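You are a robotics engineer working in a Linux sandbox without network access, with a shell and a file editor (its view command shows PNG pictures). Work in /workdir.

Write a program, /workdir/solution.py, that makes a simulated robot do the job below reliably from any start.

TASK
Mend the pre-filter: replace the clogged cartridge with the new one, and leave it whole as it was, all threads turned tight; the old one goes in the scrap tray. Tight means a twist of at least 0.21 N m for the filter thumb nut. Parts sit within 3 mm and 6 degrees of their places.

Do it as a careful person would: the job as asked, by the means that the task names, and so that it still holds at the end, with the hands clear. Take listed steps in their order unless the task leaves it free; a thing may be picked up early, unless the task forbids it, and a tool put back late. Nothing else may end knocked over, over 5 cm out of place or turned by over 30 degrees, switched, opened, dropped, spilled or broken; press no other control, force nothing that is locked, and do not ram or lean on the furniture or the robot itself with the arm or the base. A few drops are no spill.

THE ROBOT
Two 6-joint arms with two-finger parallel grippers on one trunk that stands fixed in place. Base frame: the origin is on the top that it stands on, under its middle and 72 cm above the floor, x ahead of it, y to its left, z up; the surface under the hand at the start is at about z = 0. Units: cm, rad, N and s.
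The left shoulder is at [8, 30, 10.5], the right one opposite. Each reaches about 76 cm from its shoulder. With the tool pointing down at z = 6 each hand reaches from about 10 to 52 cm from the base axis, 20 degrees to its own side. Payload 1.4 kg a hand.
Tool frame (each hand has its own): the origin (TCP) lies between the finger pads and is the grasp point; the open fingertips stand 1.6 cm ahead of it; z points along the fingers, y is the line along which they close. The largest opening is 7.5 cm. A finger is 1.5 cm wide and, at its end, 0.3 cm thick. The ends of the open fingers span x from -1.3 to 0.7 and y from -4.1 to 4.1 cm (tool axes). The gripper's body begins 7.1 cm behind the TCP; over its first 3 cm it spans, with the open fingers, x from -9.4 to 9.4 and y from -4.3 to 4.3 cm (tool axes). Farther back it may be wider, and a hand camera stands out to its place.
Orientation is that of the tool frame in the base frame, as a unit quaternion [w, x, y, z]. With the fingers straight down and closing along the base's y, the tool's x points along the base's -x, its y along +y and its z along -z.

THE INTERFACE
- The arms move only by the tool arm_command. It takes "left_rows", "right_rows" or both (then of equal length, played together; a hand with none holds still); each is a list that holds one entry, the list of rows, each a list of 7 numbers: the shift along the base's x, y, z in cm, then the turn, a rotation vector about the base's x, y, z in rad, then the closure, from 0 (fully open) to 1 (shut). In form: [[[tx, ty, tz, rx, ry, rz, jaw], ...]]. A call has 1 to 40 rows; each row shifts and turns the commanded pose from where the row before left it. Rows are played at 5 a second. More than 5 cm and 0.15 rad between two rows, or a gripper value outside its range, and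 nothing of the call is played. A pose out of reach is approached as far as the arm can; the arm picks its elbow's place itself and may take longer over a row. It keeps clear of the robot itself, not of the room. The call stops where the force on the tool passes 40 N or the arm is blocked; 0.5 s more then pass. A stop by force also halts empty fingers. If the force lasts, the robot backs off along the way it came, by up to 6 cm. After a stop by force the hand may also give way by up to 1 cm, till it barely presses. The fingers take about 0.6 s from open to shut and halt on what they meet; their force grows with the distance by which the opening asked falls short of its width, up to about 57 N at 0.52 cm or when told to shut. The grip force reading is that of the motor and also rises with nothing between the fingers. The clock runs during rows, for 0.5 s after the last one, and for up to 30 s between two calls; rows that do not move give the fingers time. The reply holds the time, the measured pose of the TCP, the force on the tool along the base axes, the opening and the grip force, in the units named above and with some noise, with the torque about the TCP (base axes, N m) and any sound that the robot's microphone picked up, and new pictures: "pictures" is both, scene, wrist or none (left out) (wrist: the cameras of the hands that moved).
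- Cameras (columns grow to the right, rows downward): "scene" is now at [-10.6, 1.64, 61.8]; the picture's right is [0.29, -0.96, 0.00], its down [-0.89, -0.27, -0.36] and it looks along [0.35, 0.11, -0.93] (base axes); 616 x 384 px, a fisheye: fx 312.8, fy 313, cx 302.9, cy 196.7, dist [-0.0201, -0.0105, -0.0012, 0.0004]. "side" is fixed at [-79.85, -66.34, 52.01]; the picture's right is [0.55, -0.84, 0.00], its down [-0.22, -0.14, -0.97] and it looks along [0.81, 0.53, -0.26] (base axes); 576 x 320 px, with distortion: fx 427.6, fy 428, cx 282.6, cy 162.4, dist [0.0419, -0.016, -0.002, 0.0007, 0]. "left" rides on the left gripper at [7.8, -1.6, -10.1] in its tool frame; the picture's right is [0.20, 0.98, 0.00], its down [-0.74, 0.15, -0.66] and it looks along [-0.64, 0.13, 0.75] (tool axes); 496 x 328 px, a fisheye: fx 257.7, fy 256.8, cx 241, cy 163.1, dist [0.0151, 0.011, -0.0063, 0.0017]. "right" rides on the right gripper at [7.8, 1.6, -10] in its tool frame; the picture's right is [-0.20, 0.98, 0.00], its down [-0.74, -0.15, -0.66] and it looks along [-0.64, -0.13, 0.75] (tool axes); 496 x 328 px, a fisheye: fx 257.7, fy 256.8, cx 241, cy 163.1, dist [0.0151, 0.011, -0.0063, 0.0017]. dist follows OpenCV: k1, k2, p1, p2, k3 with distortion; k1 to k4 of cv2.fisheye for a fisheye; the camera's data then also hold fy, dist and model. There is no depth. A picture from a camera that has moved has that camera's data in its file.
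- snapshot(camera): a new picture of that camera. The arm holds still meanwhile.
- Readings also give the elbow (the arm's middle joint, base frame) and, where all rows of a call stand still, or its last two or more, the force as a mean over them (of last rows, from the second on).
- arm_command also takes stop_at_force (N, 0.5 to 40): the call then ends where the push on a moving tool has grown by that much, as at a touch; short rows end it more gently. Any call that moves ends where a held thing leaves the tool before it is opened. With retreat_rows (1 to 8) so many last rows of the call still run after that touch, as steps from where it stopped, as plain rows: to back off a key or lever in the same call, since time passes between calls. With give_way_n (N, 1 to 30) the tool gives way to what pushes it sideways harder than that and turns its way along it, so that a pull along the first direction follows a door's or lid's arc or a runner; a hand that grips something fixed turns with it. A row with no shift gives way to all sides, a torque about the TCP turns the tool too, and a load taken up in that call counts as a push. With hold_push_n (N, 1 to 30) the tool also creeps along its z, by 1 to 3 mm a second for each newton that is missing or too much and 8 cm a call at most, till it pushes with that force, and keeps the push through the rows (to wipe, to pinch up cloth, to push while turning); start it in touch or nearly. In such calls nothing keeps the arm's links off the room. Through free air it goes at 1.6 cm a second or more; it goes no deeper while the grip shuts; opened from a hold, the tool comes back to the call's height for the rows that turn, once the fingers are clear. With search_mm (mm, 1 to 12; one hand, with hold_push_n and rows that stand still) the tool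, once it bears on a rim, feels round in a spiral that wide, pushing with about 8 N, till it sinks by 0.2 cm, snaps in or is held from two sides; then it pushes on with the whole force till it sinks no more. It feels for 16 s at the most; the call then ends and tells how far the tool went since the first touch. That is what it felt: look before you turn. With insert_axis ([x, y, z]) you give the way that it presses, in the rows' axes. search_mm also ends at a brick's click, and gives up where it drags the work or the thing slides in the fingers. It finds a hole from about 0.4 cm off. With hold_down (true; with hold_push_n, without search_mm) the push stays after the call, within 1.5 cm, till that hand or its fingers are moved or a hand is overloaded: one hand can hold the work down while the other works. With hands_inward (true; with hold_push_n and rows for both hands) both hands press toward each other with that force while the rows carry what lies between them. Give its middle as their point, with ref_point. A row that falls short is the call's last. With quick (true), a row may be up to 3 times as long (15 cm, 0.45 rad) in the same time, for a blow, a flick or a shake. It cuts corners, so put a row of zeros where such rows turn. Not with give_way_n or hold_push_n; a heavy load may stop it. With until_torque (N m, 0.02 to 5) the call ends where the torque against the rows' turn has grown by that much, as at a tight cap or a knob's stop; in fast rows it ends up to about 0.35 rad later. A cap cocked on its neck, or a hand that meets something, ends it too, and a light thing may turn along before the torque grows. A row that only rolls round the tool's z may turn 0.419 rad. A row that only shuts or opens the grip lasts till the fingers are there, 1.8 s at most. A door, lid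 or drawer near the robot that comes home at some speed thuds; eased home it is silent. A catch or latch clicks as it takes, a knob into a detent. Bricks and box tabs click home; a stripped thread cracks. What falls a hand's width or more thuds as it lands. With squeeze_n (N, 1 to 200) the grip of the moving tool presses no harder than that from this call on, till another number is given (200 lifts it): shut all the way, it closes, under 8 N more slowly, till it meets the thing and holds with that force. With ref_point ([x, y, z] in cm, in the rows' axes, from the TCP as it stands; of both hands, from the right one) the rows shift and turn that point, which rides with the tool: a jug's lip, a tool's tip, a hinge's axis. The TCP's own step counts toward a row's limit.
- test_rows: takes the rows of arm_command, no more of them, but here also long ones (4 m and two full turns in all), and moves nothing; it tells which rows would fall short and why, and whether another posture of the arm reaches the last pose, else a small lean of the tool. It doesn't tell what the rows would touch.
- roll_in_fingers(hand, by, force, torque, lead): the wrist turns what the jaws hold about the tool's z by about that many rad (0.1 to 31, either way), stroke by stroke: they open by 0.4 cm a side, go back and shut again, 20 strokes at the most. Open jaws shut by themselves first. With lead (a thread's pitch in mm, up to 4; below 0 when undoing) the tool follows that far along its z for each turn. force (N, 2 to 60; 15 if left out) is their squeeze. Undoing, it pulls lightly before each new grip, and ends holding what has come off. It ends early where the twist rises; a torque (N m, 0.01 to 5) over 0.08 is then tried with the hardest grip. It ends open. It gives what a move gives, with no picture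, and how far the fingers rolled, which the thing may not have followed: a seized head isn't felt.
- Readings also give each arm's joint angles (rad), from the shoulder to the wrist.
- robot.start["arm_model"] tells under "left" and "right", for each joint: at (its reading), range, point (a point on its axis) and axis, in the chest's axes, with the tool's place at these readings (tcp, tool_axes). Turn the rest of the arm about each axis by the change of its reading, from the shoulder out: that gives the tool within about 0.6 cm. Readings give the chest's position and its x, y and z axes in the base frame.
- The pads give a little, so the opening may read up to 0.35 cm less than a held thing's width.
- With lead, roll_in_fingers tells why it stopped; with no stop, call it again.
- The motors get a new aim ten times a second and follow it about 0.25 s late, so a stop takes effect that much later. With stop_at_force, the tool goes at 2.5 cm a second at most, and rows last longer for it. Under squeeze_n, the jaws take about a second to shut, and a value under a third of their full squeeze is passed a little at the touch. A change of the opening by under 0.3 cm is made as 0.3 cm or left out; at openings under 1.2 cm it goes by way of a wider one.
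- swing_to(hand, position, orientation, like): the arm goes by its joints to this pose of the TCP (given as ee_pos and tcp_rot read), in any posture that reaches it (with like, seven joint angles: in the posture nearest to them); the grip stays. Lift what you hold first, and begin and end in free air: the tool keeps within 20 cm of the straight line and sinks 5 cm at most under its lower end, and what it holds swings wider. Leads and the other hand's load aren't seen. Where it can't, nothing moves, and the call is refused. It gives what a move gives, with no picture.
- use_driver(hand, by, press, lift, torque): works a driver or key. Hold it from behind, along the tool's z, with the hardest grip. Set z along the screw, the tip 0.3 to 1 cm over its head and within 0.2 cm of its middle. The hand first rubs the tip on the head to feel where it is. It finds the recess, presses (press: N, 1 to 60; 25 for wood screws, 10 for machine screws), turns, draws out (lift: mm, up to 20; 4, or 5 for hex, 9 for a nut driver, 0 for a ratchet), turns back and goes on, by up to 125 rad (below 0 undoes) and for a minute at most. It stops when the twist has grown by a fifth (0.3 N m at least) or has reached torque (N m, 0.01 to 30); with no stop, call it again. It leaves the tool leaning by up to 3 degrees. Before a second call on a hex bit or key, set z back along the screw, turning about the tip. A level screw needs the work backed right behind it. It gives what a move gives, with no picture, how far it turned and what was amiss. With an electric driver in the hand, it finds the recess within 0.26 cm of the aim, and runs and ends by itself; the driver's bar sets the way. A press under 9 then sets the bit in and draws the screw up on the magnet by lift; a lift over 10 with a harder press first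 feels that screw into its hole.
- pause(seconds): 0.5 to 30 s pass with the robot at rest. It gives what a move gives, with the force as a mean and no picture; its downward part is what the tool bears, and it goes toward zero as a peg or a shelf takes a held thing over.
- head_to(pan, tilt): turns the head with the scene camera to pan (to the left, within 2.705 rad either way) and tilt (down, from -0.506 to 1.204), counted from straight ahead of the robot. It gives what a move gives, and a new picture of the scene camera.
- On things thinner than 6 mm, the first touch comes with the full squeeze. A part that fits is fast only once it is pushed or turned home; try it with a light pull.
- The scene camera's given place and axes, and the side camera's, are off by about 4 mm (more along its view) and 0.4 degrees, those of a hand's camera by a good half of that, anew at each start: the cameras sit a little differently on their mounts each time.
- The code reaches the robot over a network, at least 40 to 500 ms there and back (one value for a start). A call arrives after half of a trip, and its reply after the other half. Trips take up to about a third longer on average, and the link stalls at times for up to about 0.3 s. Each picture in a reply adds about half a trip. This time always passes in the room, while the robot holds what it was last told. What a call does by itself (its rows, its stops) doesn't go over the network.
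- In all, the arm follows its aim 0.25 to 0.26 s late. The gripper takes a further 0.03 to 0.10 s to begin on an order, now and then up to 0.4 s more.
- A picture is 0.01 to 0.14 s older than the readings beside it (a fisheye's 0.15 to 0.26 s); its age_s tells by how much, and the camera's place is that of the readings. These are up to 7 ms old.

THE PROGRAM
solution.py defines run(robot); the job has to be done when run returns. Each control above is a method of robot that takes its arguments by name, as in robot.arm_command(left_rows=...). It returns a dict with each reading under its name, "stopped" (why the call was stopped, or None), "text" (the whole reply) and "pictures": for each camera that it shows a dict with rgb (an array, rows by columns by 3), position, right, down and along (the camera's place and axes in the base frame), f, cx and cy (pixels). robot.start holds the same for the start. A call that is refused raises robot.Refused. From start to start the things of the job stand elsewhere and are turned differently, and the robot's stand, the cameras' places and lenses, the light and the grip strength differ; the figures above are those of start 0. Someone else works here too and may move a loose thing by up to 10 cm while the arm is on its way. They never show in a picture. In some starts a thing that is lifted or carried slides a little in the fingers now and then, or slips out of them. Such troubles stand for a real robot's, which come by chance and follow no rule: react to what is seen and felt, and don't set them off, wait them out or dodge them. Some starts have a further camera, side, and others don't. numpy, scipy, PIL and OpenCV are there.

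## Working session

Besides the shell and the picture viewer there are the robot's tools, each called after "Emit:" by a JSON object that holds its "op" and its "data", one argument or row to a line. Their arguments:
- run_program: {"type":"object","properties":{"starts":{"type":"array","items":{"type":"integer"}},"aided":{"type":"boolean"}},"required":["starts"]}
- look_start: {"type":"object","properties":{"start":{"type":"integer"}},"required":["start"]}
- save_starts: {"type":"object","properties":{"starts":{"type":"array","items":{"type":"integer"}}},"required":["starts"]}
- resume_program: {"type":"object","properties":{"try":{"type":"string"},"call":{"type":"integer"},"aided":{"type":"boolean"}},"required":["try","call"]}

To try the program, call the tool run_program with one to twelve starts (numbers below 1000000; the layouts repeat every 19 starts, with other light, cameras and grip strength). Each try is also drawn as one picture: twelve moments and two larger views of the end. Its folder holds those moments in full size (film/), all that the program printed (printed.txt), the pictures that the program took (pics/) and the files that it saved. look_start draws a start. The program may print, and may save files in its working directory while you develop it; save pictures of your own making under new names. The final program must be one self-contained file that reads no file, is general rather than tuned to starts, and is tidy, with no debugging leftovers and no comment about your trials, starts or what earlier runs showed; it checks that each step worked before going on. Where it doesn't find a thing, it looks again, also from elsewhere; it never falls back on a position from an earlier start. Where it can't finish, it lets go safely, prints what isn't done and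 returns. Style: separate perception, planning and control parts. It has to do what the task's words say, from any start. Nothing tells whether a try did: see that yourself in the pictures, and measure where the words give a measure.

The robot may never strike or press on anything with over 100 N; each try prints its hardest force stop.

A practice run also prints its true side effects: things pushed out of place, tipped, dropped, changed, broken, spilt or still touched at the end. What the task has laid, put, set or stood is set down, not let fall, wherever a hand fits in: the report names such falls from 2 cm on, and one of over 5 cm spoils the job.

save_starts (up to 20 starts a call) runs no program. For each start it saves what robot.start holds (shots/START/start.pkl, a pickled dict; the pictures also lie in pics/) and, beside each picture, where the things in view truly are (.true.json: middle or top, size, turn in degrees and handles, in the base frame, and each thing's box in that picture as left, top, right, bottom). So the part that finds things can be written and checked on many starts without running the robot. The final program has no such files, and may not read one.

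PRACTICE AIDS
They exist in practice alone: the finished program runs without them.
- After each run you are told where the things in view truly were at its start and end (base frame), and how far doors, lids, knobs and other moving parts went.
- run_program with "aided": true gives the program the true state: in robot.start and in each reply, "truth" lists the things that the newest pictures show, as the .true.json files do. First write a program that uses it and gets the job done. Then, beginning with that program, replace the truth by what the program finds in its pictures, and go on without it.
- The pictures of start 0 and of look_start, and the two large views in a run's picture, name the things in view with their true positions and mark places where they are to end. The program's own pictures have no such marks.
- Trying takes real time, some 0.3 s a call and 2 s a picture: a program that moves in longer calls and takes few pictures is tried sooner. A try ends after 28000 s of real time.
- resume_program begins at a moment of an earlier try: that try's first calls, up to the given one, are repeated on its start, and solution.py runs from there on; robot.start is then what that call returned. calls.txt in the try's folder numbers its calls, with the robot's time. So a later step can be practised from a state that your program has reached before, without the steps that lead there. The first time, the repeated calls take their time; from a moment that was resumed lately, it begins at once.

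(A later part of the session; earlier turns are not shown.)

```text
   #302 t=478.6 release  -> [23.84 31.72  3.09] 
== #303 t=478.6 mount seal
      #305 fit r2.5 d [ 0.06 -0.09 -0.1 ] s0.89 n52
   #305 t=486.0 locate_part seal -> None [ 0.23 60.23 -0.04] vs truth(rel) [-5.83 -4.56 -0.39] mm tilt 0
   grip seal pitch 0.00 turn 0.00 from [ 0.23 60.23 -0.04] to [24.11 31.98  9.  ]
   #312 t=492.5 settle [ 0.23 60.23  1.81] 0.12 -> None err [-0.46 -1.17  0.97]
   #313 t=494.6 shut 30 -> None w 3.42
   #314 t=497.0 pick seal  -> None [-0.05 -0.    1.98] w 3.42
      #317 fit r2.5 d [-0.4  -0.34  0.02] s0.74 n123
   #317 t=504.6 locate_filter  -> None [23.66 31.61  0.  ] true [24.  31.3  0. ]
   #320 t=508.2 measure_grasp  -> None [-0.27  0.03  2.04] w 3.42 vs truth(rel) [ 3.03  1.06 -1.86] mm tilt 0
   #324 t=511.5 settle [23.38 31.54 15.59] 0.05 -> None err [ 0.38 -0.24  0.12]
   #325 t=512.9 feel [23.38 31.54 15.59] -4.85 1.20 -> True moved [-0.2  -0.24 -6.64] F [2.5, 0.0, 4.9] w 3.42
   #326 t=514.3 settle [23.23 31.54 15.59] 0.05 -> None err [-0.22 -0.32 -0.57]
   #328 t=517.4 feel [23.23 31.54 15.59] -4.85 1.20 -> True moved [-0.58 -0.26 -7.33] F [2.0, -0.2, 13.7] w 3.42
   #330 t=519.3 settle [23.56 31.6  15.59] 0.05 -> None err [ 0.23 -0.41 -0.54]
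   #335 t=526.4 feel [23.56 31.6  15.59] -4.85 1.20 -> False moved [  0.59  -0.23 -47.27] F [0.7, -1.5, 4.2] w 3.42
   #338 t=529.9 release  -> [23.91 31.65  8.82] 
== #339 t=529.9 mount barrel
      #341 fit r2.5 d [ 0.01  0.03 -0.19] s0.20 n115
      #341 fit r12.0 d [ 0.01  0.03 -0.19] s0.20 n115
      #344 fit r12.0 d [-9.01 -6.63 -0.01] s0.25 n34
      #347 fit r12.0 d [-8.64 -8.11 -0.02] s0.36 n69
      #350 fit r2.5 d [ 0.25 -0.57 -0.06] s0.21 n120
      #350 fit r12.0 d [ 0.25 -0.57 -0.06] s0.21 n120
      #353 fit r12.0 d [-8.43 -2.69 -0.01] s0.30 n80
      #356 fit r12.0 d [-9.19 -3.54 -0.01] s0.33 n61
      #359 fit r2.5 d [ 0.79  2.26 -0.06] s0.26 n98
      #359 fit r12.0 d [ 6.53  0.5  -0.04] s0.26 n113
      #362 fit r12.0 d [ 4.   -0.48 -0.  ] s0.31 n60
      #365 fit r2.5 d [ 2.34  0.71 -0.08] s0.25 n106
      #365 fit r12.0 d [ 3.08  0.7  -0.07] s0.26 n105
      #368 fit r12.0 d [ 5.25  3.77 -0.01] s0.40 n52
Could not put on the barrel: the barrel was not found.
Not done: put on the barrel; put on the cover; put on the thumb nut; tighten the thumb nut; put on the cap; check the filter
== #369 t=580.6 leave 
calls 371 time 586.6

start 24: the program ran to its end; ended at 974 s after 555 calls; force stops 0; side effects: none; picture: runs/014_start24/film.png
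truly, at the start (base frame, cm): water filter base middle [11.4, 2.6, 6.6], turned -101.0 degrees; new cartridge middle [18.2, 23.5, 3.5], turned -88.0 degrees; cartridge seal middle [11.4, 2.6, 9.6], turned -101.0 degrees; filter barrel middle [11.4, 2.6, 6.6], turned -101.0 degrees; filter cover middle [11.4, 2.6, 10.3], turned -101.0 degrees; filter thumb nut middle [11.4, 2.6, 11.7], turned -101.0 degrees; rod cap middle [11.4, 2.6, 13.3], turned -101.0 degrees; clogged cartridge middle [11.4, 2.6, 6.0], turned -101.0 degrees; scrap tray top [20.9, -18.6, 0.4], turned -89.0 degrees; scrap tray middle [20.9, -18.6, 1.3], turned -89.0 degrees; blue cartridge tray middle [18.2, 23.5, 1.1], turned -88.0 degrees; water filter leaflet middle [47.2, 3.0, 13.3], turned -99.0 degrees; rechargeable battery middle [64.2, 20.5, 31.5], turned 90.0 degrees; flat batteries drawer middle [67.7, 18.8, 30.4], slid to 0.0 (shut 0.0, open 9.0); toothbrush station base middle [20.5, 23.0, -18.0], turned -90.0 degrees; spare pegs drawer middle [67.7, 9.6, 30.4], slid to 0.0 (shut 0.0, open 9.0)
truly, at the end (base frame, cm): water filter base middle [11.4, 2.5, 6.6], turned -103.0 degrees; new cartridge middle [11.4, 2.4, 6.0], turned -168.0 degrees; cartridge seal middle [11.5, 2.4, 9.6], turned -104.0 degrees; filter barrel middle [11.4, 2.5, 6.6], turned -101.0 degrees; filter cover middle [11.4, 2.5, 10.3], turned -150.0 degrees; filter thumb nut middle [11.4, 2.5, 11.7], turned 91.0 degrees; rod cap middle [11.4, 2.5, 13.3], turned -107.0 degrees; clogged cartridge middle [20.5, -17.2, 3.4], turned -95.0 degrees; scrap tray top [20.9, -18.6, 0.4], turned -89.0 degrees; blue cartridge tray middle [18.2, 23.6, 1.1], turned -88.0 degrees; scrap tray middle [20.9, -18.6, 1.3],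 turned -89.0 degrees; weighted airer foot middle [21.5, 51.0, -17.4], turned -90.0 degrees
truly, parts that move: flat batteries drawer slides from 0 (shut) to 90 (open) mm: 0 at the start, 0 to 0 on the way, 0 at the end; spare pegs drawer slides from 0 (shut) to 90 (open) mm: 0 at the start, 0 to 0 on the way, 0 at the end; odds and ends drawer slides from 0 (shut) to 90 (open) mm: 0 at the start, 0 to 0 on the way, 0 at the end; coat buttons drawer slides from 0 (shut) to 90 (open) mm: 0 at the start, 0 to 0 on the way, 0 at the end; rubber bands drawer slides from 0 (shut) to 90 (open) mm: 0 at the start, 0 to 0 on the way, 0 at the end
, 0.21, 0.31, 0.25, 0.29, 0.29, 0.29, 0.28, 0.34, 0.36]
== #483 t=865.2 mount cap
      #485 fit r2.5 d [-0.01  0.04 -0.01] s0.94 n26
   #485 t=871.0 locate_part cap -> None [25.7  11.27 -0.05] vs truth(rel) [ 1.92  2.14 -0.46] mm tilt 0
   grip cap pitch 0.00 turn 0.00 from [25.7  11.27 -0.05] to [11.61  2.36 12.4 ]
   #490 t=876.7 settle [25.7  11.27  2.  ] 0.12 -> None err [-0.93 -0.47 -0.48]
   #491 t=879.5 shut 30 -> None w 0.0
      #495 fit r2.5 d [0. 0. 0.] s0.00 n0
      #495 fit r12.0 d [-2.82  8.25  0.  ] s0.00 n7
      #498 fit r12.0 d [ 8.08 -1.17 -0.05] s0.96 n20
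      #501 fit r2.5 d [-0.07  0.23  0.03] s0.92 n26
   #501 t=895.6 locate_part cap -> None [33.71 10.32 -0.06] vs truth(rel) [ 1.98  3.65 -0.63] mm tilt 0
   grip cap pitch 0.00 turn 0.00 from [33.71 10.32 -0.06] to [11.61  2.36 12.4 ]
   #508 t=903.7 settle [33.71 10.32  1.99] 0.12 -> None err [-4.12  0.82  7.14]
   #509 t=905.9 shut 30 -> None w 1.71
   #510 t=908.3 pick cap  -> None [-0.25  0.    1.94] w 1.71
      #513 fit r2.5 d [ 0.04 -0.2  -0.13] s0.90 n120
   #513 t=914.5 locate_filter  -> None [11.65  2.18  0.  ] true [11.4  2.5  0. ]
   #516 t=918.3 measure_grasp  -> None [-0.3   0.02  1.95] w 1.71 vs truth(rel) [ 0.58  1.   -0.39] mm tilt 1
   #522 t=924.5 settle [11.58  2.45 15.51] 0.05 -> None err [-0.45  0.01  0.62]
   #524 t=927.5 feel [11.58  2.45 15.51] -1.45 1.20 -> True moved [-0.32 -1.49 -6.18] F [1.7, -3.8, 9.0] w 1.71
   #530 t=934.3 settle [11.64  2.3  15.51] 0.05 -> None err [-0.12 -1.55  0.82]
   #532 t=937.3 feel [11.64  2.3  15.51] -1.45 1.20 -> True moved [ 0.18 -2.13 -6.11] F [0.4, -4.1, 8.8] w 1.71
   #538 t=944.1 settle [11.67  2.39 15.51] 0.05 -> None err [-0.   -0.93  0.79]
   #540 t=947.1 feel [11.67  2.39 15.51] -1.45 1.20 -> True moved [ 0.16 -1.67 -5.97] F [-0.4, -3.5, 8.7] w 1.71
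   #542 t=949.7 settle [11.58  2.6  15.51] 0.05 -> None err [-0.17 -0.02  0.12]
   #544 t=952.5 feel [11.58  2.6  15.51] -1.45 1.20 -> True moved [  0.24  -0.73 -11.24] F [0.6, -3.5, 3.5] w 1.71
      #546 t=956.4 arm_command  heard: snap
   #550 t=962.8 release  -> [11.67  2.21 12.2 ] 
== #551 t=962.8 check 
      #553 fit r2.5 d [-0.03  0.18 -0.04] s0.84 n169
   #553 t=965.7 locate_filter  -> None [11.59  2.28  0.  ] true [11.4  2.5  0. ]
      #553 fit r0.5 d [-0.04  0.02 -0.03] s0.83 n73
      #553 fit r0.5 d [0. 0. 0.] s0.00 n0
Could not check the filter: the thumb nut is not seen in its place.
Not done: check the filter
== #554 t=965.7 leave 
calls 556 time 973.8

start 25: the program ran to its end; ended at 558 s after 368 calls; force stops 0; side effects: none; picture: runs/014_start25/film.png
truly, at the start (base frame, cm): water filter base middle [9.6, 14.1, 6.6], turned -82.0 degrees; new cartridge middle [19.8, 29.8, 3.5], turned -89.0 degrees; cartridge seal middle [9.6, 14.1, 9.6], turned -82.0 degrees; filter barrel middle [9.6, 14.1, 6.6], turned -82.0 degrees; filter cover middle [9.6, 14.1, 10.3], turned -82.0 degrees; filter thumb nut middle [9.6, 14.1, 11.7], turned -82.0 degrees; rod cap middle [9.6, 14.1, 13.3], turned -82.0 degrees; clogged cartridge middle [9.6, 14.1, 6.0], turned -82.0 degrees; scrap tray top [23.0, -18.9, 0.4], turned -87.0 degrees; scrap tray middle [23.0, -18.9, 1.3], turned -87.0 degrees; blue cartridge tray middle [19.8, 29.8, 1.1], turned -89.0 degrees; water filter leaflet middle [48.1, -5.1, 13.3], turned -92.0 degrees; flat batteries drawer middle [67.7, 18.8, 30.4], slid to 0.0 (shut 0.0, open 9.0); coat buttons drawer middle [67.7, 18.8, 37.0], slid to 0.0 (shut 0.0, open 9.0); spare pegs drawer middle [67.7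, 9.6, 30.4], slid to 0.0 (shut 0.0, open 9.0); tap washers drawer middle [67.7, 9.6, 37.0], slid to 0.0 (shut 0.0, open 9.0)
truly, at the end (base frame, cm): water filter base middle [9.6, 14.1, 6.6], turned -82.0 degrees; new cartridge middle [9.6, 14.1, 6.0], turned 170.0 degrees; cartridge seal middle [13.4, -1.0, 0.6], turned -88.0 degrees; filter barrel middle [33.3, 35.4, 3.6], turned 7.0 degrees; filter cover middle [22.5, 3.7, 0.8], turned -63.0 degrees; filter thumb nut middle [32.1, 23.3, 0.6], turned -126.0 degrees; rod cap middle [26.6, 14.3, 0.9], turned -44.0 degrees; clogged cartridge middle [22.4, -17.8, 3.4], turned -105.0 degrees; scrap tray top [23.0, -18.9, 0.4], turned -87.0 degrees; blue cartridge tray middle [19.8, 29.8, 1.1], turned -89.0 degrees; scrap tray middle [23.0, -18.9, 1.3], turned -87.0 degrees
truly, parts that move: flat batteries drawer slides from 0 (shut) to 90 (open) mm: 0 at the start, 0 to 0 on the way, 0 at the end; coat buttons drawer slides from 0 (shut) to 90 (open) mm: 0 at the start, 0 to 0 on the way, 0 at the end; spare pegs drawer slides from 0 (shut) to 90 (open) mm: 0 at the start, 0 to 0 on the way, 0 at the end; tap washers drawer slides from 0 (shut) to 90 (open) mm: 0 at the start, 0 to 0 on the way, 0 at the end
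12 0.01 0.64]
   #296 t=470.4 feel [ 9.58 14.3  15.55] -4.85 1.20 -> True moved [-0.27  0.67 -7.89] F [0.6, -1.9, 12.7] w 3.49
   #301 t=474.7 settle [ 9.82 14.06 15.55] 0.05 -> None err [0.2  0.4  0.57]
   #303 t=477.7 feel [ 9.82 14.06 15.55] -4.85 1.20 -> True moved [ 0.03  1.3  -8.02] F [1.0, -2.5, 13.4] w 3.49
   #309 t=483.0 settle [ 9.67 14.03 15.55] 0.05 -> None err [ 0.93  0.68 -0.7 ]
   #311 t=486.0 feel [ 9.67 14.03 15.55] -4.85 1.20 -> True moved [ 0.28  0.58 -7.6 ] F [3.0, -1.7, 14.2] w 3.49
   #315 t=489.6 settle [ 9.88 14.36 15.55] 0.05 -> None err [-0.28  0.11  0.58]
   #317 t=492.5 feel [ 9.88 14.36 15.55] -4.85 1.20 -> True moved [-0.37  1.07 -7.9 ] F [0.6, -2.1, 11.4] w 3.49
   #318 t=493.7 settle [ 9.64 14.54 15.55] 0.05 -> None err [0.35 0.11 0.83]
   #320 t=496.5 feel [ 9.64 14.54 15.55] -4.85 1.20 -> True moved [-0.36  0.89 -7.95] F [0.3, -1.9, 11.7] w 3.49
   #325 t=500.9 settle [ 9.61 14.06 15.55] 0.05 -> None err [-0.07  0.21  0.18]
   #327 t=503.9 feel [ 9.61 14.06 15.55] -4.85 1.20 -> True moved [-0.91  1.23 -7.8 ] F [1.1, -0.8, 15.4] w 3.49
   #330 t=506.7 settle [ 9.79 13.94 15.55] 0.05 -> None err [-0.06  0.36 -0.11]
   #332 t=509.7 feel [ 9.79 13.94 15.55] -4.85 1.20 -> True moved [-0.96  1.43 -8.16] F [1.7, -2.6, 17.1] w 3.49
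   #338 t=514.9 settle [ 9.97 14.21 15.55] 0.05 -> None err [-0.3   1.47  0.19]
   #340 t=517.8 feel [ 9.97 14.21 15.55] -4.85 1.20 -> True moved [-0.41  1.18 -7.84] F [-0.4, -2.2, 12.3] w 3.49
   #346 t=522.9 settle [ 9.52 14.45 15.55] 0.05 -> None err [-0.19 -0.07  0.61]
   #348 t=525.7 feel [ 9.52 14.45 15.55] -4.85 1.20 -> True moved [-0.82  1.24 -8.13] F [0.4, -2.2, 16.0] w 3.49
   #350 t=527.6 settle [ 9.94 14.15 15.55] 0.05 -> None err [-0.24 -0.18  0.71]
   #352 t=530.5 feel [ 9.94 14.15 15.55] -4.85 1.20 -> True moved [-0.56  0.75 -7.93] F [0.0, -2.6, 12.5] w 3.49
   #353 t=531.6 settle [ 9.82 14.57 15.55] 0.05 -> None err [-0.16  0.01 -0.11]
   #355 t=534.8 feel [ 9.82 14.57 15.55] -4.85 1.20 -> True moved [-0.47  1.04 -8.15] F [-0.6, -2.5, 13.4] w 3.49
Could not put on the seal: the seal does not go onto the rod.
Not done: put on the seal; put on the barrel; put on the cover; put on the thumb nut; tighten the thumb nut; put on the cap; check the filter
== #356 t=534.8 leave 
      #356 t=534.8 snapshot  taken
   #363 t=545.5 feel [13.85 -0.98  3.4 ] -3.20 0.40 -> True moved [ -0.86  -0.46 -15.87] F [0.5, -1.3, 5.3] w 3.49
   #366 t=548.9 release  -> [13.84 -1.06 -0.19] 
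calls 369 time 558.1

start 26: the program ran to its end; ended at 724 s after 512 calls; force stops 0; side effects: none; picture: runs/014_start26/film.png
truly, at the start (base frame, cm): water filter base middle [18.2, -4.3, 6.6], turned -136.0 degrees; new cartridge middle [16.5, 19.3, 3.5], turned -82.0 degrees; filter barrel middle [18.2, -4.3, 6.6], turned -136.0 degrees; filter cover middle [18.2, -4.3, 10.3], turned -136.0 degrees; filter thumb nut middle [18.2, -4.3, 11.7], turned -136.0 degrees; rod cap middle [18.2, -4.3, 13.3], turned -136.0 degrees; clogged cartridge middle [18.2, -4.3, 6.0], turned -136.0 degrees; scrap tray top [21.7, -24.3, 0.4], turned -85.0 degrees; scrap tray middle [21.7, -24.3, 1.3], turned -85.0 degrees; water filter leaflet middle [42.1, -5.6, 13.3], turned -94.0 degrees; blue cartridge tray middle [16.5, 19.3, 1.1], turned -82.0 degrees; flat batteries drawer middle [67.7, 13.8, 30.4], slid to 0.0 (shut 0.0, open 9.0); white linen tray middle [49.5, -39.0, -18.2], turned -90.0 degrees; coat buttons drawer middle [67.7, 13.8, 37.0], slid to 0.0 (shut 0.0, open 9.0); spare pegs drawer middle [67.7, 4.6, 30.4], slid to 0.0 (shut 0.0, open 9.0); odds and ends drawer middle [67.7, -13.8, 30.4], slid to 0.0 (shut 0.0, open 9.0)
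truly, at the end (base frame, cm): water filter base middle [18.2, -4.3, 6.6], turned -136.0 degrees; new cartridge middle [18.1, -4.3, 6.0], turned -94.0 degrees; cartridge seal middle [18.2, -4.2, 9.6], turned -140.0 degrees; filter barrel middle [18.3, -4.1, 7.1], turned -134.0 degrees; filter cover middle [32.2, -44.6, 0.8], turned 130.0 degrees; filter thumb nut middle [23.4, -47.8, 0.6], turned -113.0 degrees; rod cap middle [31.6, -35.0, 0.9], turned 149.0 degrees; clogged cartridge middle [20.5, -26.2, 3.4], turned 147.0 degrees; scrap tray top [21.7, -24.3, 0.4], turned -85.0 degrees; scrap tray middle [21.7, -24.3, 1.3], turned -85.0 degrees; blue cartridge tray middle [16.4, 19.2, 1.1], turned -82.0 degrees
truly, parts that move: flat batteries drawer slides from 0 (shut) to 90 (open) mm: 0 at the start, 0 to 0 on the way, 0 at the end; coat buttons drawer slides from 0 (shut) to 90 (open) mm: 0 at the start, 0 to 0 on the way, 0 at the end; spare pegs drawer slides from 0 (shut) to 90 (open) mm: 0 at the start, 0 to 0 on the way, 0 at the end; odds and ends drawer slides from 0 (shut) to 90 (open) mm: 0 at the start, 0 to 0 on the way, 0 at the end
le [18.87 -4.26 13.78] 0.05 -> None err [-0.93 -1.71  0.27]
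   #429 t=638.6 feel [18.87 -4.26 13.78] -2.18 1.20 -> True moved [-1.22 -2.04 -4.62] F [2.2, 2.3, 4.9] w 5.68
   #435 t=643.4 settle [18.9  -4.26 13.78] 0.05 -> None err [-1.3  -1.48 -0.12]
   #436 t=644.8 feel [18.9  -4.26 13.78] -2.18 1.20 -> True moved [-1.53 -2.05 -4.64] F [1.2, 2.6, 5.2] w 5.68
   #442 t=649.8 settle [18.9  -4.26 13.78] 0.05 -> None err [-1.18 -1.23 -0.05]
   #443 t=651.2 feel [18.9  -4.26 13.78] -2.18 1.20 -> True moved [-1.42 -1.85 -4.6 ] F [2.5, 2.7, 4.8] w 5.68
   #449 t=656.2 settle [18.9  -4.23 13.78] 0.05 -> None err [-1.87 -1.48 -0.21]
   #450 t=657.5 feel [18.9  -4.23 13.78] -2.18 1.20 -> True moved [-1.99 -1.85 -4.52] F [2.5, 2.7, 4.5] w 5.68
   #456 t=662.4 settle [18.9  -4.23 13.78] 0.05 -> None err [-1.97 -1.67  0.21]
   #457 t=663.8 feel [18.9  -4.23 13.78] -2.18 1.20 -> True moved [-1.88 -1.65 -4.86] F [1.2, 2.5, 4.5] w 5.68
   #463 t=668.6 settle [18.9  -4.23 13.78] 0.05 -> None err [-1.74 -1.82 -0.56]
   #464 t=670.0 feel [18.9  -4.23 13.78] -2.18 1.20 -> True moved [-1.69 -1.86 -5.07] F [1.1, 0.9, 8.9] w 5.68
   #470 t=675.3 settle [18.9  -4.23 13.78] 0.05 -> None err [-1.35 -1.04  0.93]
   #471 t=676.6 feel [18.9  -4.23 13.78] -2.18 1.20 -> True moved [-1.79 -2.06 -4.91] F [2.2, 3.0, 5.7] w 5.68
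   #477 t=681.7 settle [18.93 -4.26 13.78] 0.05 -> None err [-1.67 -1.46 -1.66]
   #478 t=683.0 feel [18.93 -4.26 13.78] -2.18 1.20 -> True moved [-1.81 -1.84 -4.73] F [0.2, 3.3, 5.2] w 5.68
   #484 t=688.0 settle [18.93 -4.23 13.78] 0.05 -> None err [-1.71 -1.87  1.24]
   #485 t=689.5 feel [18.93 -4.23 13.78] -2.18 1.20 -> True moved [-1.64 -1.92 -4.87] F [1.5, 2.9, 4.9] w 5.68
   #491 t=694.4 settle [18.93 -4.23 13.78] 0.05 -> None err [-1.54 -1.42  0.28]
   #492 t=695.8 feel [18.93 -4.23 13.78] -2.18 1.20 -> True moved [-1.78 -2.03 -4.55] F [2.1, 2.8, 3.9] w 5.68
   #498 t=700.6 settle [18.93 -4.23 13.78] 0.05 -> None err [-1.48 -1.29  1.07]
   #499 t=702.2 feel [18.93 -4.23 13.78] -2.18 1.20 -> True moved [-1.79 -2.06 -4.97] F [1.5, 3.0, 4.4] w 5.68
Could not put on the cover: the cover does not go onto the rod.
Not done: put on the cover; put on the thumb nut; tighten the thumb nut; put on the cap; check the filter
== #500 t=702.2 leave 
      #500 t=702.2 snapshot  taken
   #507 t=715.2 feel [ 32.91 -45.38   3.69] -3.20 0.40 -> True moved [  0.49   0.51 -13.63] F [1.0, -0.5, 7.0] w 5.68
   #510 t=718.5 release  -> [ 32.95 -45.34   0.04] 
calls 513 time 723.7

start 29: the program ran to its end; ended at 50 s after 14 calls; force stops 0; side effects: none; picture: runs/014_start29/film.png
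truly, at the start (base frame, cm): water filter base middle [15.0, 17.7, 6.6], turned -21.0 degrees; new cartridge middle [17.8, 44.0, 3.5], turned -71.0 degrees; filter barrel middle [15.0, 17.7, 6.6], turned -21.0 degrees; filter cover middle [15.0, 17.7, 10.3], turned -21.0 degrees; filter thumb nut middle [15.0, 17.7, 11.7], turned -21.0 degrees; rod cap middle [15.0, 17.7, 13.3], turned -21.0 degrees; clogged cartridge middle [15.0, 17.7, 6.0], turned -21.0 degrees; scrap tray top [20.5, 0.0, 0.4], turned -90.0 degrees; water filter leaflet middle [41.8, 23.3, 13.3], turned -81.0 degrees; blue cartridge tray middle [17.8, 44.0, 1.1], turned -71.0 degrees; scrap tray middle [20.5, 0.0, 1.3], turned -90.0 degrees; white linen tray middle [49.5, -14.0, -18.2], turned -90.0 degrees; massager frame middle [22.5, -14.0, -16.2], turned -90.0 degrees; spare pegs drawer middle [67.7, 29.6, 30.4], slid to 0.0 (shut 0.0, open 9.0); rubber bands drawer middle [67.7, 20.4, 30.4], slid to 0.0 (shut 0.0, open 9.0); flat batteries drawer middle [67.7, 38.8, 30.4], slid to 0.0 (shut 0.0, open 9.0)
truly, at the end (base frame, cm): water filter base middle [15.0, 17.7, 6.6], turned -21.0 degrees; new cartridge middle [17.8, 44.0, 3.5], turned -71.0 degrees; filter barrel middle [15.0, 17.7, 6.6], turned -21.0 degrees; filter cover middle [15.0, 17.7, 10.3], turned -21.0 degrees; filter thumb nut middle [15.0, 17.7, 11.7], turned -21.0 degrees; rod cap middle [15.0, 17.7, 13.3], turned -21.0 degrees; clogged cartridge middle [15.0, 17.7, 6.0], turned -21.0 degrees; scrap tray top [20.5, 0.0, 0.4], turned -90.0 degrees; blue cartridge tray middle [17.8, 44.0, 1.1], turned -71.0 degrees; water filter leaflet middle [41.8, 23.3, 13.3], turned -81.0 degrees
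truly, parts that move: spare pegs drawer slides from 0 (shut) to 90 (open) mm: 0 at the start, 0 to 0 on the way, 0 at the end; rubber bands drawer slides from 0 (shut) to 90 (open) mm: 0 at the start, 0 to 0 on the way, 0 at the end; flat batteries drawer slides from 0 (shut) to 90 (open) mm: 0 at the start, 0 to 0 on the way, 0 at the end; tap washers drawer slides from 0 (shut) to 90 (open) mm: 0 at the start, 0 to 0 on the way, 0 at the end
== #1 t=0.0 survey 
Could not find the filter and the trays: the filter and its two trays are not all in sight.
Not done: find the filter and the trays; calibrate the arm; take off the cap; undo the thumb nut; take off the thumb nut; take off the cover; take off the barrel; take off the seal; put the clogged cartridge in the scrap tray; put on the new cartridge; put on the seal; put on the barrel; put on the cover; put on the thumb nut; tighten the thumb nut; put on the cap; check the filter
== #15 t=50.0 leave 
calls 15 time 50.0

start 30: the program ran to its end; ended at 341 s after 178 calls; force stops 0; side effects: none; picture: runs/014_start30/film.png
truly, at the start (base frame, cm): water filter base middle [18.5, 1.8, 6.6], turned -95.0 degrees; new cartridge middle [19.9, 19.7, 3.5], turned -91.0 degrees; cartridge seal middle [18.5, 1.8, 9.6], turned -95.0 degrees; filter barrel middle [18.5, 1.8, 6.6], turned -95.0 degrees; filter cover middle [18.5, 1.8, 10.3], turned -95.0 degrees; filter thumb nut middle [18.5, 1.8, 11.7], turned -95.0 degrees; rod cap middle [18.5, 1.8, 13.3], turned -95.0 degrees; clogged cartridge middle [18.5, 1.8, 6.0], turned -95.0 degrees; scrap tray top [25.8, -28.5, 0.4], turned -99.0 degrees; water filter leaflet middle [49.1, -12.3, 13.3], turned -89.0 degrees; scrap tray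 middle [25.8, -28.5, 1.3], turned -99.0 degrees; blue cartridge tray middle [19.9, 19.7, 1.1], turned -91.0 degrees; odds and ends drawer middle [67.7, -18.8, 30.4], slid to 0.0 (shut 0.0, open 9.0); rubber bands drawer middle [67.7, -9.6, 30.4], slid to 0.0 (shut 0.0, open 9.0); rechargeable battery middle [64.2, 10.5, 31.5], turned 90.0 degrees; rechargeable battery middle [66.3, -20.5, 38.1], turned 90.0 degrees
truly, at the end (base frame, cm): water filter base middle [30.3, 7.3, 3.8], turned -50.0 degrees; new cartridge middle [19.9, 19.7, 3.5], turned -91.0 degrees; cartridge seal middle [33.1, 9.6, 3.7], turned 129.0 degrees; filter barrel middle [29.0, 11.8, 3.6], turned -66.0 degrees; filter cover middle [29.0, 11.8, 7.4], turned -71.0 degrees; filter thumb nut middle [30.6, 31.9, 0.6], turned 62.0 degrees; rod cap middle [30.6, 21.6, 0.9], turned -48.0 degrees; clogged cartridge middle [30.0, 6.9, 3.7], turned -51.0 degrees; scrap tray top [25.8, -28.5, 0.4], turned -99.0 degrees; scrap tray middle [25.8, -28.5, 1.3], turned -99.0 degrees; blue cartridge tray middle [19.9, 19.7, 1.1], turned -91.0 degrees
truly, parts that move: odds and ends drawer slides from 0 (shut) to 90 (open) mm: 0 at the start, 0 to 0 on the way, 0 at the end; rubber bands drawer slides from 0 (shut) to 90 (open) mm: 0 at the start, 0 to 0 on the way, 0 at the end; spare batteries drawer slides from 0 (shut) to 90 (open) mm: 0 at the start, 0 to 0 on the way, 0 at the end; flat batteries drawer slides from 0 (shut) to 90 (open) mm: 0 at the start, 0 to 0 on the way, 0 at the end
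61 13.29] w 2.75 T -0.07
      stroke t=209.0 [19.01  1.65 13.35] w 2.94 T -0.02
      stroke t=217.8 [18.96  1.63 13.4 ] w 2.75 T -0.05
   #109 t=219.3 feel [19.03  1.69 13.55] 0.60 0.60 -> True moved [-0.44 -0.27  1.84] F [-1.4, -0.6, -3.9] w 2.75
      stroke t=228.8 [18.95  1.63 13.28] w 2.95 T -0.01
   #114 t=230.5 feel [19.03  1.69 13.55] 0.60 0.60 -> False moved [-0.68 -0.37  4.02] F [-1.8, 0.2, -2.9] w 2.95
== #117 t=232.8 stow thumb nut
      #119 fit r2.5 d [-0.16  0.08 -0.01] s0.91 n146
   #119 t=239.3 locate_filter  -> None [18.9   1.77  0.  ] true [18.5  1.8  0. ]
      #120 t=239.3 snapshot  taken
   grip thumb nut pitch 0.10 turn 0.00 from [18.9   1.77 11.7 ] to [31.92 32.07  0.  ]
   #125 t=243.4 settle [18.9   1.77 13.7 ] 0.12 -> None err [ 0.16  0.2  -0.76]
   #126 t=245.3 shut 30 -> None w 2.86
   #127 t=247.4 pick thumb nut  -> None [ 0.21 -0.    1.91] w 2.86
      #128 t=247.4 snapshot  taken
   #134 t=258.3 feel [31.94 32.07  3.32] -3.20 0.40 -> True moved [ -1.28   0.13 -12.26] F [1.6, 0.3, 7.0] w 2.86
   #137 t=261.9 release  -> [31.79 32.09  0.17] 
== #138 t=261.9 stow cover
      #140 fit r2.5 d [ 0.18 -0.01 -0.04] s0.93 n118
   #140 t=267.9 locate_filter  -> None [19.04  1.74  0.  ] true [18.5  1.8  0. ]
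      #141 t=267.9 snapshot  taken
   grip cover pitch 0.10 turn 0.00 from [19.04  1.74  9.6 ] to [30.06 12.07  0.  ]
   #149 t=275.0 settle [19.04  1.74 11.85] 0.12 -> None err [-0.11  0.77 -0.69]
   #150 t=276.9 shut 30 -> None w 5.5
   #151 t=279.8 pick cover  -> None [ 0.01 -0.    2.06] w 5.5
      #152 t=279.8 snapshot  taken
   #155 t=290.2 feel [29.92 12.18  3.46] -3.20 0.40 -> True moved [-4.96 -2.28 44.85] F [-3.8, -0.4, 32.2] w 5.5
   #158 t=293.8 release  -> [29.65 11.75  5.9 ] 
== #159 t=293.8 stow barrel
      #161 fit r2.5 d [-0.23  1.95 -0.  ] s0.02 n143
      #161 fit r12.0 d [ 9.38 -0.6  -0.02] s0.27 n94
      #164 fit r12.0 d [ 8.97  2.67 -0.01] s0.23 n106
      #167 fit r12.0 d [ 8.75  1.15 -0.02] s0.28 n83
      #170 fit r12.0 d [10.03  5.42 -0.04] s0.25 n128
      #173 fit r12.0 d [7.29 1.49 0.  ] s0.24 n114
      #176 fit r12.0 d [10.32  5.08 -0.02] s0.37 n109
Could not take off the barrel: the filter was not found.
Not done: take off the barrel; take off the seal; put the clogged cartridge in the scrap tray; put on the new cartridge; put on the seal; put on the barrel; put on the cover; put on the thumb nut; tighten the thumb nut; put on the cap; check the filter
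== #177 t=329.8 leave 
calls 179 time 341.0

start 34: the program ran to its end; ended at 380 s after 168 calls; force stops 0; side effects: none; picture: runs/014_start34/film.png
truly, at the start (base frame, cm): water filter base middle [17.0, -8.5, 6.6], turned -74.0 degrees; new cartridge middle [20.5, 25.0, 3.5], turned -90.0 degrees; filter barrel middle [17.0, -8.5, 6.6], turned -74.0 degrees; filter cover middle [17.0, -8.5, 10.3], turned -74.0 degrees; filter thumb nut middle [17.0, -8.5, 11.7], turned -74.0 degrees; rod cap middle [17.0, -8.5, 13.3], turned -74.0 degrees; clogged cartridge middle [17.0, -8.5, 6.0], turned -74.0 degrees; scrap tray top [21.9, -24.4, 0.4], turned -87.0 degrees; scrap tray middle [21.9, -24.4, 1.3], turned -87.0 degrees; blue cartridge tray middle [20.5, 25.0, 1.1], turned -90.0 degrees; water filter leaflet middle [44.8, -5.1, 13.3], turned -91.0 degrees; flat batteries drawer middle [67.7, 13.8, 30.4], slid to 0.0 (shut 0.0, open 9.0); coat buttons drawer middle [67.7, 13.8, 37.0], slid to 0.0 (shut 0.0, open 9.0); spare pegs drawer middle [67.7, 4.6, 30.4], slid to 0.0 (shut 0.0, open 9.0); odds and ends drawer middle [67.7, -13.8, 30.4], slid to 0.0 (shut 0.0, open 9.0); tap washers drawer middle [67.7, 4.6, 37.0], slid to 0.0 (shut 0.0, open 9.0)
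truly, at the end (base frame, cm): water filter base middle [17.0, -8.5, 6.6], turned -74.0 degrees; new cartridge middle [20.5, 25.0, 3.5], turned -90.0 degrees; cartridge seal middle [17.0, -8.5, 9.6], turned -74.0 degrees; filter barrel middle [17.0, -8.5, 6.6], turned -74.0 degrees; filter cover middle [22.5, -49.9, 0.8], turned 167.0 degrees; filter thumb nut middle [27.7, -43.6, 0.6], turned -145.0 degrees; rod cap middle [32.4, -34.4, 0.9], turned -147.0 degrees; clogged cartridge middle [17.0, -8.5, 6.0], turned -74.0 degrees; scrap tray top [21.9, -24.4, 0.4], turned -87.0 degrees; scrap tray middle [21.9, -24.4, 1.3], turned -87.0 degrees; blue cartridge tray middle [20.5, 25.0, 1.1], turned -90.0 degrees
truly, parts that move: flat batteries drawer slides from 0 (shut) to 90 (open) mm: 0 at the start, 0 to 0 on the way, 0 at the end; coat buttons drawer slides from 0 (shut) to 90 (open) mm: 0 at the start, 0 to 0 on the way, 0 at the end; spare pegs drawer slides from 0 (shut) to 90 (open) mm: 0 at the start, 0 to 0 on the way, 0 at the end; odds and ends drawer slides from 0 (shut) to 90 (open) mm: 0 at the start, 0 to 0 on the way, 0 at the end; tap washers drawer slides from 0 (shut) to 90 (open) mm: 0 at the start, 0 to 0 on the way, 0 at the end
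7.85 13.11] w 2.73 T -0.06
      stroke t=215.2 [16.79 -7.81 13.08] w 2.73 T -0.06
      stroke t=224.0 [16.81 -7.85 13.11] w 2.73 T -0.08
      stroke t=232.8 [16.82 -7.83 13.11] w 2.73 T -0.07
      stroke t=241.4 [16.81 -7.75 13.15] w 2.73 T -0.06
      stroke t=250.2 [16.82 -7.97 13.24] w 2.75 T -0.06
      stroke t=258.7 [16.78 -7.87 13.36] w 2.73 T -0.07
      stroke t=267.6 [16.82 -7.82 13.29] w 2.73 T -0.09
      stroke t=276.2 [16.84 -7.86 13.29] w 2.73 T -0.02
   #117 t=278.2 feel [16.89 -8.06 13.55] 0.60 0.60 -> False moved [-0.18  1.68  1.64] F [-1.0, 0.4, -2.7] w 2.73
== #120 t=281.1 stow thumb nut
      #122 fit r2.5 d [-0.01 -0.05 -0.03] s0.90 n156
   #122 t=287.5 locate_filter  -> None [16.88 -8.13  0.  ] true [17.  -8.5  0. ]
      #123 t=287.5 snapshot  taken
   grip thumb nut pitch 0.00 turn 0.00 from [16.88 -8.13 11.7 ] to [ 28.03 -43.81   0.  ]
   #130 t=297.7 settle [16.88 -8.13 13.7 ] 0.12 -> None err [-0.58  0.73 -1.07]
   #131 t=300.1 shut 30 -> None w 2.73
   #132 t=302.6 pick thumb nut  -> None [0.03 0.   1.93] w 2.73
      #133 t=302.6 snapshot  taken
   #139 t=317.2 feel [ 28.06 -43.83   3.33] -3.20 0.40 -> True moved [ 0.71  0.37 -9.98] F [2.1, -0.7, 7.6] w 2.73
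   #142 t=322.1 release  -> [ 28.1  -43.78   0.4 ] 
== #143 t=322.1 stow cover
      #145 fit r2.5 d [-0.05 -0.   -0.02] s0.93 n119
   #145 t=330.0 locate_filter  -> None [16.83 -8.14  0.  ] true [17.  -8.5  0. ]
      #146 t=330.0 snapshot  taken
   grip cover pitch 0.00 turn 0.00 from [16.83 -8.14  9.6 ] to [ 22.57 -50.04   0.  ]
   #150 t=336.6 settle [16.83 -8.14 11.85] 0.12 -> None err [-0.63 -0.51  0.21]
   #151 t=338.8 shut 30 -> None w 5.59
   #152 t=342.2 pick cover  -> None [-0.   -0.    2.19] w 5.59
      #153 t=342.2 snapshot  taken
   #159 t=357.2 feel [ 22.57 -50.05   3.59] -3.20 0.40 -> True moved [ 0.32 -0.06 -9.54] F [0.6, -1.4, 8.4] w 5.46
   #162 t=361.9 release  -> [ 22.6  -50.05   0.45] 
== #163 t=361.9 stow barrel
      #165 fit r2.5 d [ 0.04 -0.02 -0.1 ] s0.68 n142
   #165 t=370.4 locate_filter  -> None [16.89 -8.07  0.  ] true [17.  -8.5  0. ]
      #166 t=370.4 snapshot  taken
Could not take off the barrel: the arm cannot carry the barrel to its place.
Not done: take off the barrel; take off the seal; put the clogged cartridge in the scrap tray; put on the new cartridge; put on the seal; put on the barrel; put on the cover; put on the thumb nut; tighten the thumb nut; put on the cap; check the filter
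== #167 t=370.4 leave 
calls 169 time 379.7

start 35: the program ran to its end; ended at 260 s after 129 calls; force stops 0; side effects: none; picture: runs/014_start35/film.png
truly, at the start (base frame, cm): water filter base middle [17.3, 2.4, 6.6], turned -62.0 degrees; new cartridge middle [19.7, 25.1, 3.5], turned -93.0 degrees; filter barrel middle [17.3, 2.4, 6.6], turned -62.0 degrees; filter cover middle [17.3, 2.4, 10.3], turned -62.0 degrees; filter thumb nut middle [17.3, 2.4, 11.7], turned -62.0 degrees; rod cap middle [17.3, 2.4, 13.3], turned -62.0 degrees; clogged cartridge middle [17.3, 2.4, 6.0], turned -62.0 degrees; scrap tray top [23.2, -24.4, 0.4], turned -86.0 degrees; scrap tray middle [23.2, -24.4, 1.3], turned -86.0 degrees; blue cartridge tray middle [19.7, 25.1, 1.1], turned -93.0 degrees; water filter leaflet middle [46.1, -3.3, 13.3], turned -78.0 degrees; white linen tray middle [49.5, -39.0, -18.2], turned -90.0 degrees; odds and ends drawer middle [67.7, -13.8, 30.4], slid to 0.0 (shut 0.0, open 9.0); flat batteries drawer middle [67.7, 13.8, 30.4], slid to 0.0 (shut 0.0, open 9.0); spare batteries drawer middle [67.7, -13.8, 37.0], slid to 0.0 (shut 0.0, open 9.0); coat buttons drawer middle [67.7, 13.8, 37.0], slid to 0.0 (shut 0.0, open 9.0)
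truly, at the end (base frame, cm): water filter base middle [17.3, 2.4, 6.6], turned -62.0 degrees; new cartridge middle [19.7, 25.1, 3.5], turned -93.0 degrees; filter barrel middle [17.3, 2.4, 6.6], turned -62.0 degrees; filter cover middle [17.3, 2.4, 10.4], turned -64.0 degrees; filter thumb nut middle [17.3, 2.4, 12.3], turned -167.0 degrees; rod cap middle [31.9, 25.3, 0.9], turned -74.0 degrees; clogged cartridge middle [17.3, 2.4, 6.0], turned -62.0 degrees; scrap tray top [23.2, -24.4, 0.4], turned -86.0 degrees; blue cartridge tray middle [19.7, 25.1, 1.1], turned -93.0 degrees; scrap tray middle [23.2, -24.4, 1.3], turned -86.0 degrees
truly, parts that move: odds and ends drawer slides from 0 (shut) to 90 (open) mm: 0 at the start, 0 to 0 on the way, 0 at the end; flat batteries drawer slides from 0 (shut) to 90 (open) mm: 0 at the start, 0 to 0 on the way, 0 at the end; spare batteries drawer slides from 0 (shut) to 90 (open) mm: 0 at the start, 0 to 0 on the way, 0 at the end; coat buttons drawer slides from 0 (shut) to 90 (open) mm: 0 at the start, 0 to 0 on the way, 0 at the end; rubber bands drawer slides from 0 (shut) to 90 (open) mm: 0 at the start, 0 to 0 on the way, 0 at the end
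12 -> None err [ 0.47 -0.27 -1.42]
   #53 t=93.0 shut 30 -> None w 1.67
      #54 t=94.7 arm_command  heard: pop
   #54 t=94.7 pick cap  -> None [ 0.04 -0.01  1.91] w 1.67
      #55 t=94.7 snapshot  taken
   #62 t=107.5 feel [32.72 25.7   3.31] -3.20 0.40 -> True moved [  0.13   0.16 -14.35] F [2.7, 0.7, 7.9] w 1.67
   #65 t=111.3 release  -> [32.69 25.72 -0.03] 
== #66 t=111.3 unscrew 
      #68 fit r2.5 d [-0.07  0.01 -0.04] s0.89 n160
   #68 t=117.0 locate_filter  -> None [18.21  2.48  0.  ] true [17.3  2.4  0. ]
   #74 t=123.6 settle [18.21  2.48 12.95] 0.12 -> None err [-0.1  -1.6   1.08]
   #76 t=123.6 reach_nut thumb nut 0.00 -> (-1.15 -2.90 0.60) 
      stroke t=131.0 [18.2   2.46 12.9 ] w 2.75 T -0.05
      stroke t=139.8 [18.16  2.48 13.01] w 2.93 T -0.05
      stroke t=148.6 [18.21  2.49 13.02] w 2.82 T -0.08
      stroke t=157.4 [18.15  2.46 13.02] w 2.9 T -0.09
      stroke t=166.2 [18.19  2.47 13.13] w 2.86 T -0.05
      stroke t=175.4 [18.26  2.52 13.09] w 2.75 T -0.05
      stroke t=184.6 [18.11  2.42 13.22] w 2.95 T -0.05
      stroke t=193.4 [18.22  2.51 13.31] w 2.77 T -0.09
      stroke t=202.0 [18.17  2.45 13.37] w 2.95 T -0.04
      stroke t=210.8 [18.15  2.43 13.39] w 2.82 T -0.1
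      stroke t=219.6 [18.2   2.47 13.45] w 2.93 T -0.02
      stroke t=228.4 [18.17  2.43 13.43] w 2.75 T -0.03
   #113 t=230.0 feel [18.21  2.48 13.55] 0.60 0.60 -> False moved [ 0.17 -0.21  6.22] F [-1.4, -0.3, -1.8] w 2.75
== #116 t=232.6 stow thumb nut
      #118 fit r2.5 d [-0.07  0.02  0.02] s0.87 n150
   #118 t=239.1 locate_filter  -> None [18.17  2.53  0.  ] true [17.3  2.4  0. ]
      #119 t=239.1 snapshot  taken
   grip thumb nut pitch 0.00 turn 1.20 from [18.17  2.53 11.7 ] to [31.27 36.19  0.  ]
   #124 t=246.6 settle [18.17  2.53 13.7 ] 0.12 -> None err [0.09 0.22 0.13]
   #125 t=248.3 shut 30 -> None w 2.88
      #126 t=251.0 arm_command stopped in row 6 (left hand): the held thing left the tool; the commanded pose is now the measured one stopped in row 6 (left hand): the held thing left the tool; the commanded pose is now the measured one
Could not take off the thumb nut: the part slipped out of the fingers.
Not done: take off the thumb nut; take off the cover; take off the barrel; take off the seal; put the clogged cartridge in the scrap tray; put on the new cartridge; put on the seal; put on the barrel; put on the cover; put on the thumb nut; tighten the thumb nut; put on the cap; check the filter
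== #128 t=251.9 leave 
calls 130 time 260.1

start 37: the program ran to its end; ended at 920 s after 511 calls; force stops 0; side effects: none; picture: runs/014_start37/film.png
truly, at the start (base frame, cm): water filter base middle [13.2, 10.5, 6.6], turned -106.0 degrees; new cartridge middle [20.5, 30.0, 3.5], turned -90.0 degrees; filter barrel middle [13.2, 10.5, 6.6], turned -106.0 degrees; filter cover middle [13.2, 10.5, 10.3], turned -106.0 degrees; filter thumb nut middle [13.2, 10.5, 11.7], turned -106.0 degrees; rod cap middle [13.2, 10.5, 13.3], turned -106.0 degrees; clogged cartridge middle [13.2, 10.5, 6.0], turned -106.0 degrees; scrap tray top [25.5, -21.6, 0.4], turned -88.0 degrees; scrap tray middle [25.5, -21.6, 1.3], turned -88.0 degrees; blue cartridge tray middle [20.5, 30.0, 1.1], turned -90.0 degrees; water filter leaflet middle [46.9, -1.1, 13.3], turned -87.0 degrees; rechargeable battery middle [64.2, 20.5, 31.5], turned 90.0 degrees; white linen tray middle [49.5, -34.0, -18.2], turned -90.0 degrees; flat batteries drawer middle [67.7, 18.8, 30.4], slid to 0.0 (shut 0.0, open 9.0); spare pegs drawer middle [67.7, 9.6, 30.4], slid to 0.0 (shut 0.0, open 9.0); odds and ends drawer middle [67.7, -8.8, 30.4], slid to 0.0 (shut 0.0, open 9.0)
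truly, at the end (base frame, cm): water filter base middle [13.2, 10.5, 6.6], turned -107.0 degrees; new cartridge middle [13.2, 10.6, 6.0], turned 172.0 degrees; filter barrel middle [13.1, 10.6, 6.6], turned -111.0 degrees; filter cover middle [13.1, 10.5, 10.3], turned -109.0 degrees; filter thumb nut middle [13.2, 10.5, 11.7], turned 123.0 degrees; rod cap middle [13.2, 10.5, 13.3], turned -105.0 degrees; clogged cartridge middle [25.3, -20.2, 3.4], turned -105.0 degrees; scrap tray top [25.5, -21.6, 0.4], turned -88.0 degrees; blue cartridge tray middle [20.5, 30.0, 1.1], turned -90.0 degrees; scrap tray middle [25.5, -21.6, 1.3], turned -88.0 degrees
truly, parts that move: flat batteries drawer slides from 0 (shut) to 90 (open) mm: 0 at the start, 0 to 0 on the way, 0 at the end; spare pegs drawer slides from 0 (shut) to 90 (open) mm: 0 at the start, 0 to 0 on the way, 0 at the end; odds and ends drawer slides from 0 (shut) to 90 (open) mm: 0 at the start, 0 to 0 on the way, 0 at the end; spare batteries drawer slides from 0 (shut) to 90 (open) mm: 0 at the start, 0 to 0 on the way, 0 at the end

      stroke t=751.8 [13.29 10.7  13.54] w 2.76 T 0.08
      stroke t=761.0 [13.24 10.73 13.46] w 2.95 T 0.06
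      stroke t=770.1 [13.27 10.75 13.41] w 2.76 T 0.09
      stroke t=779.3 [13.28 10.75 13.44] w 2.95 T 0.08
      stroke t=788.4 [13.29 10.72 13.33] w 2.76 T 0.06
      stroke t=797.8 [13.28 10.73 13.32] w 2.95 T 0.04
      stroke t=807.3 [13.31 10.73 13.26] w 2.75 T 0.02
      stroke t=816.5 [13.37 10.75 13.25] w 2.96 T 0.09
      #448 t=825.3 arm_command stopped in row 9 (left hand): the torque grew by the amount asked; the commanded pose is now the measured one stopped in row 9 (left hand): the torque grew by the amount asked; the commanded pose is now the measured one
      stroke t=826.4 [13.36 10.96 13.14] w 2.81 T 0.18
      stroke t=828.8 [13.48 10.89 12.83] w 4.6 T -0.01
   #453 t=831.9 settle [13.2  10.82 12.95] 0.08 -> None err [ 1.24  0.02 -0.88]
   #459 t=840.1 shut 40 -> None w 2.89
   #475 t=860.5 tighten [13.2  10.82 12.95] -2.15 -0.86 -> (True -1.39) [-0.02, 0.0, 0.06, 0.06, 0.04, 0.06, 0.0, 0.05, 0.17, 0.31, 0.27, 0.21, 0.2, 0.19, 0.16, 0.12, 0.07, 0.0, 0.0, 0.18, 0.24, 0.32, 0.37, 0.34]
== #478 t=863.0 mount cap
      #480 fit r2.5 d [-0.02 -0.01 -0.03] s0.94 n26
   #480 t=869.2 locate_part cap -> None [27.27 18.94 -0.32] vs truth(rel) [ 1.69  0.26 -3.16] mm tilt 0
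   grip cap pitch 0.00 turn 0.00 from [27.27 18.94 -0.32] to [13.2  10.82 12.4 ]
   #484 t=874.0 settle [27.27 18.94  1.73] 0.12 -> None err [-0.58  0.18 -0.77]
   #485 t=876.2 shut 30 -> None w 1.71
   #486 t=878.7 pick cap  -> None [-0.05  0.01  1.86] w 1.71
      #489 fit r2.5 d [-0.07 -0.04 -0.03] s0.86 n137
   #489 t=884.6 locate_filter  -> None [13.19 10.82  0.  ] true [13.2 10.5  0. ]
   #492 t=888.4 measure_grasp  -> None [-0.13  0.03  1.88] w 1.71 vs truth(rel) [ 1.83 -0.52 -1.06] mm tilt 1
   #498 t=895.1 settle [13.13 10.92 15.43] 0.05 -> None err [ 0.05 -0.88 -0.04]
   #500 t=898.0 feel [13.13 10.92 15.43] -1.45 1.20 -> False moved [  0.11  -0.76 -11.45] F [1.9, -2.7, 4.8] w 1.71
      #502 t=901.9 arm_command  heard: snap
   #506 t=908.2 release  -> [13.25 10.71 12.21] 
== #507 t=908.2 check 
      #509 fit r2.5 d [ 0.06  0.02 -0.05] s0.84 n171
   #509 t=911.3 locate_filter  -> None [13.23 10.81  0.  ] true [13.2 10.5  0. ]
      #509 fit r0.5 d [-0.02 -0.   -0.07] s0.83 n71
      #509 fit r0.5 d [0. 0. 0.] s0.00 n0
Could not check the filter: the thumb nut is not seen in its place.
Not done: check the filter
== #510 t=911.3 leave 
calls 512 time 919.4

start 28: the program ran to its end; ended at 49 s after 14 calls; force stops 0; side effects: none; picture: runs/014_start28/film.png
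truly, at the start (base frame, cm): water filter base middle [15.4, 13.5, 6.6], turned -53.0 degrees; new cartridge middle [19.6, 39.1, 3.5], turned -100.0 degrees; filter barrel middle [15.4, 13.5, 6.6], turned -53.0 degrees; filter cover middle [15.4, 13.5, 10.3], turned -53.0 degrees; filter thumb nut middle [15.4, 13.5, 11.7], turned -53.0 degrees; rod cap middle [15.4, 13.5, 13.3], turned -53.0 degrees; clogged cartridge middle [15.4, 13.5, 6.0], turned -53.0 degrees; scrap tray top [21.6, -9.1, 0.4], turned -84.0 degrees; blue cartridge tray middle [19.6, 39.1, 1.1], turned -100.0 degrees; water filter leaflet middle [48.1, 6.7, 13.3], turned -71.0 degrees; scrap tray middle [21.6, -9.1, 1.3], turned -84.0 degrees; flat batteries drawer middle [67.7, 28.8, 30.4], slid to 0.0 (shut 0.0, open 9.0); spare pegs drawer middle [67.7, 19.6, 30.4], slid to 0.0 (shut 0.0, open 9.0); coat buttons drawer middle [67.7, 28.8, 37.0], slid to 0.0 (shut 0.0, open 9.0); rubber bands drawer middle [67.7, 10.4, 30.4], slid to 0.0 (shut 0.0, open 9.0); tap washers drawer middle [67.7, 19.6, 37.0], slid to 0.0 (shut 0.0, open 9.0)
truly, at the end (base frame, cm): water filter base middle [15.4, 13.5, 6.6], turned -53.0 degrees; new cartridge middle [19.6, 39.1, 3.5], turned -100.0 degrees; filter barrel middle [15.4, 13.5, 6.6], turned -53.0 degrees; filter cover middle [15.4, 13.5, 10.3], turned -53.0 degrees; filter thumb nut middle [15.4, 13.5, 11.7], turned -53.0 degrees; rod cap middle [15.4, 13.5, 13.3], turned -53.0 degrees; clogged cartridge middle [15.4, 13.5, 6.0], turned -53.0 degrees; scrap tray top [21.6, -9.1, 0.4], turned -84.0 degrees; blue cartridge tray middle [19.6, 39.1, 1.1], turned -100.0 degrees
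truly, parts that move: flat batteries drawer slides from 0 (shut) to 90 (open) mm: 0 at the start, 0 to 0 on the way, 0 at the end; spare pegs drawer slides from 0 (shut) to 90 (open) mm: 0 at the start, 0 to 0 on the way, 0 at the end; coat buttons drawer slides from 0 (shut) to 90 (open) mm: 0 at the start, 0 to 0 on the way, 0 at the end; rubber bands drawer slides from 0 (shut) to 90 (open) mm: 0 at the start, 0 to 0 on the way, 0 at the end; tap washers drawer slides from 0 (shut) to 90 (open) mm: 0 at the start, 0 to 0 on the way, 0 at the end
== #1 t=0.0 survey 
Could not find the filter and the trays: the filter and its two trays are not all in sight.
Not done: find the filter and the trays; calibrate the arm; take off the cap; undo the thumb nut; take off the thumb nut; take off the cover; take off the barrel; take off the seal; put the clogged cartridge in the scrap tray; put on the new cartridge; put on the seal; put on the barrel; put on the cover; put on the thumb nut; tighten the thumb nut; put on the cap; check the filter
== #15 t=49.0 leave 
calls 15 time 49.0
```

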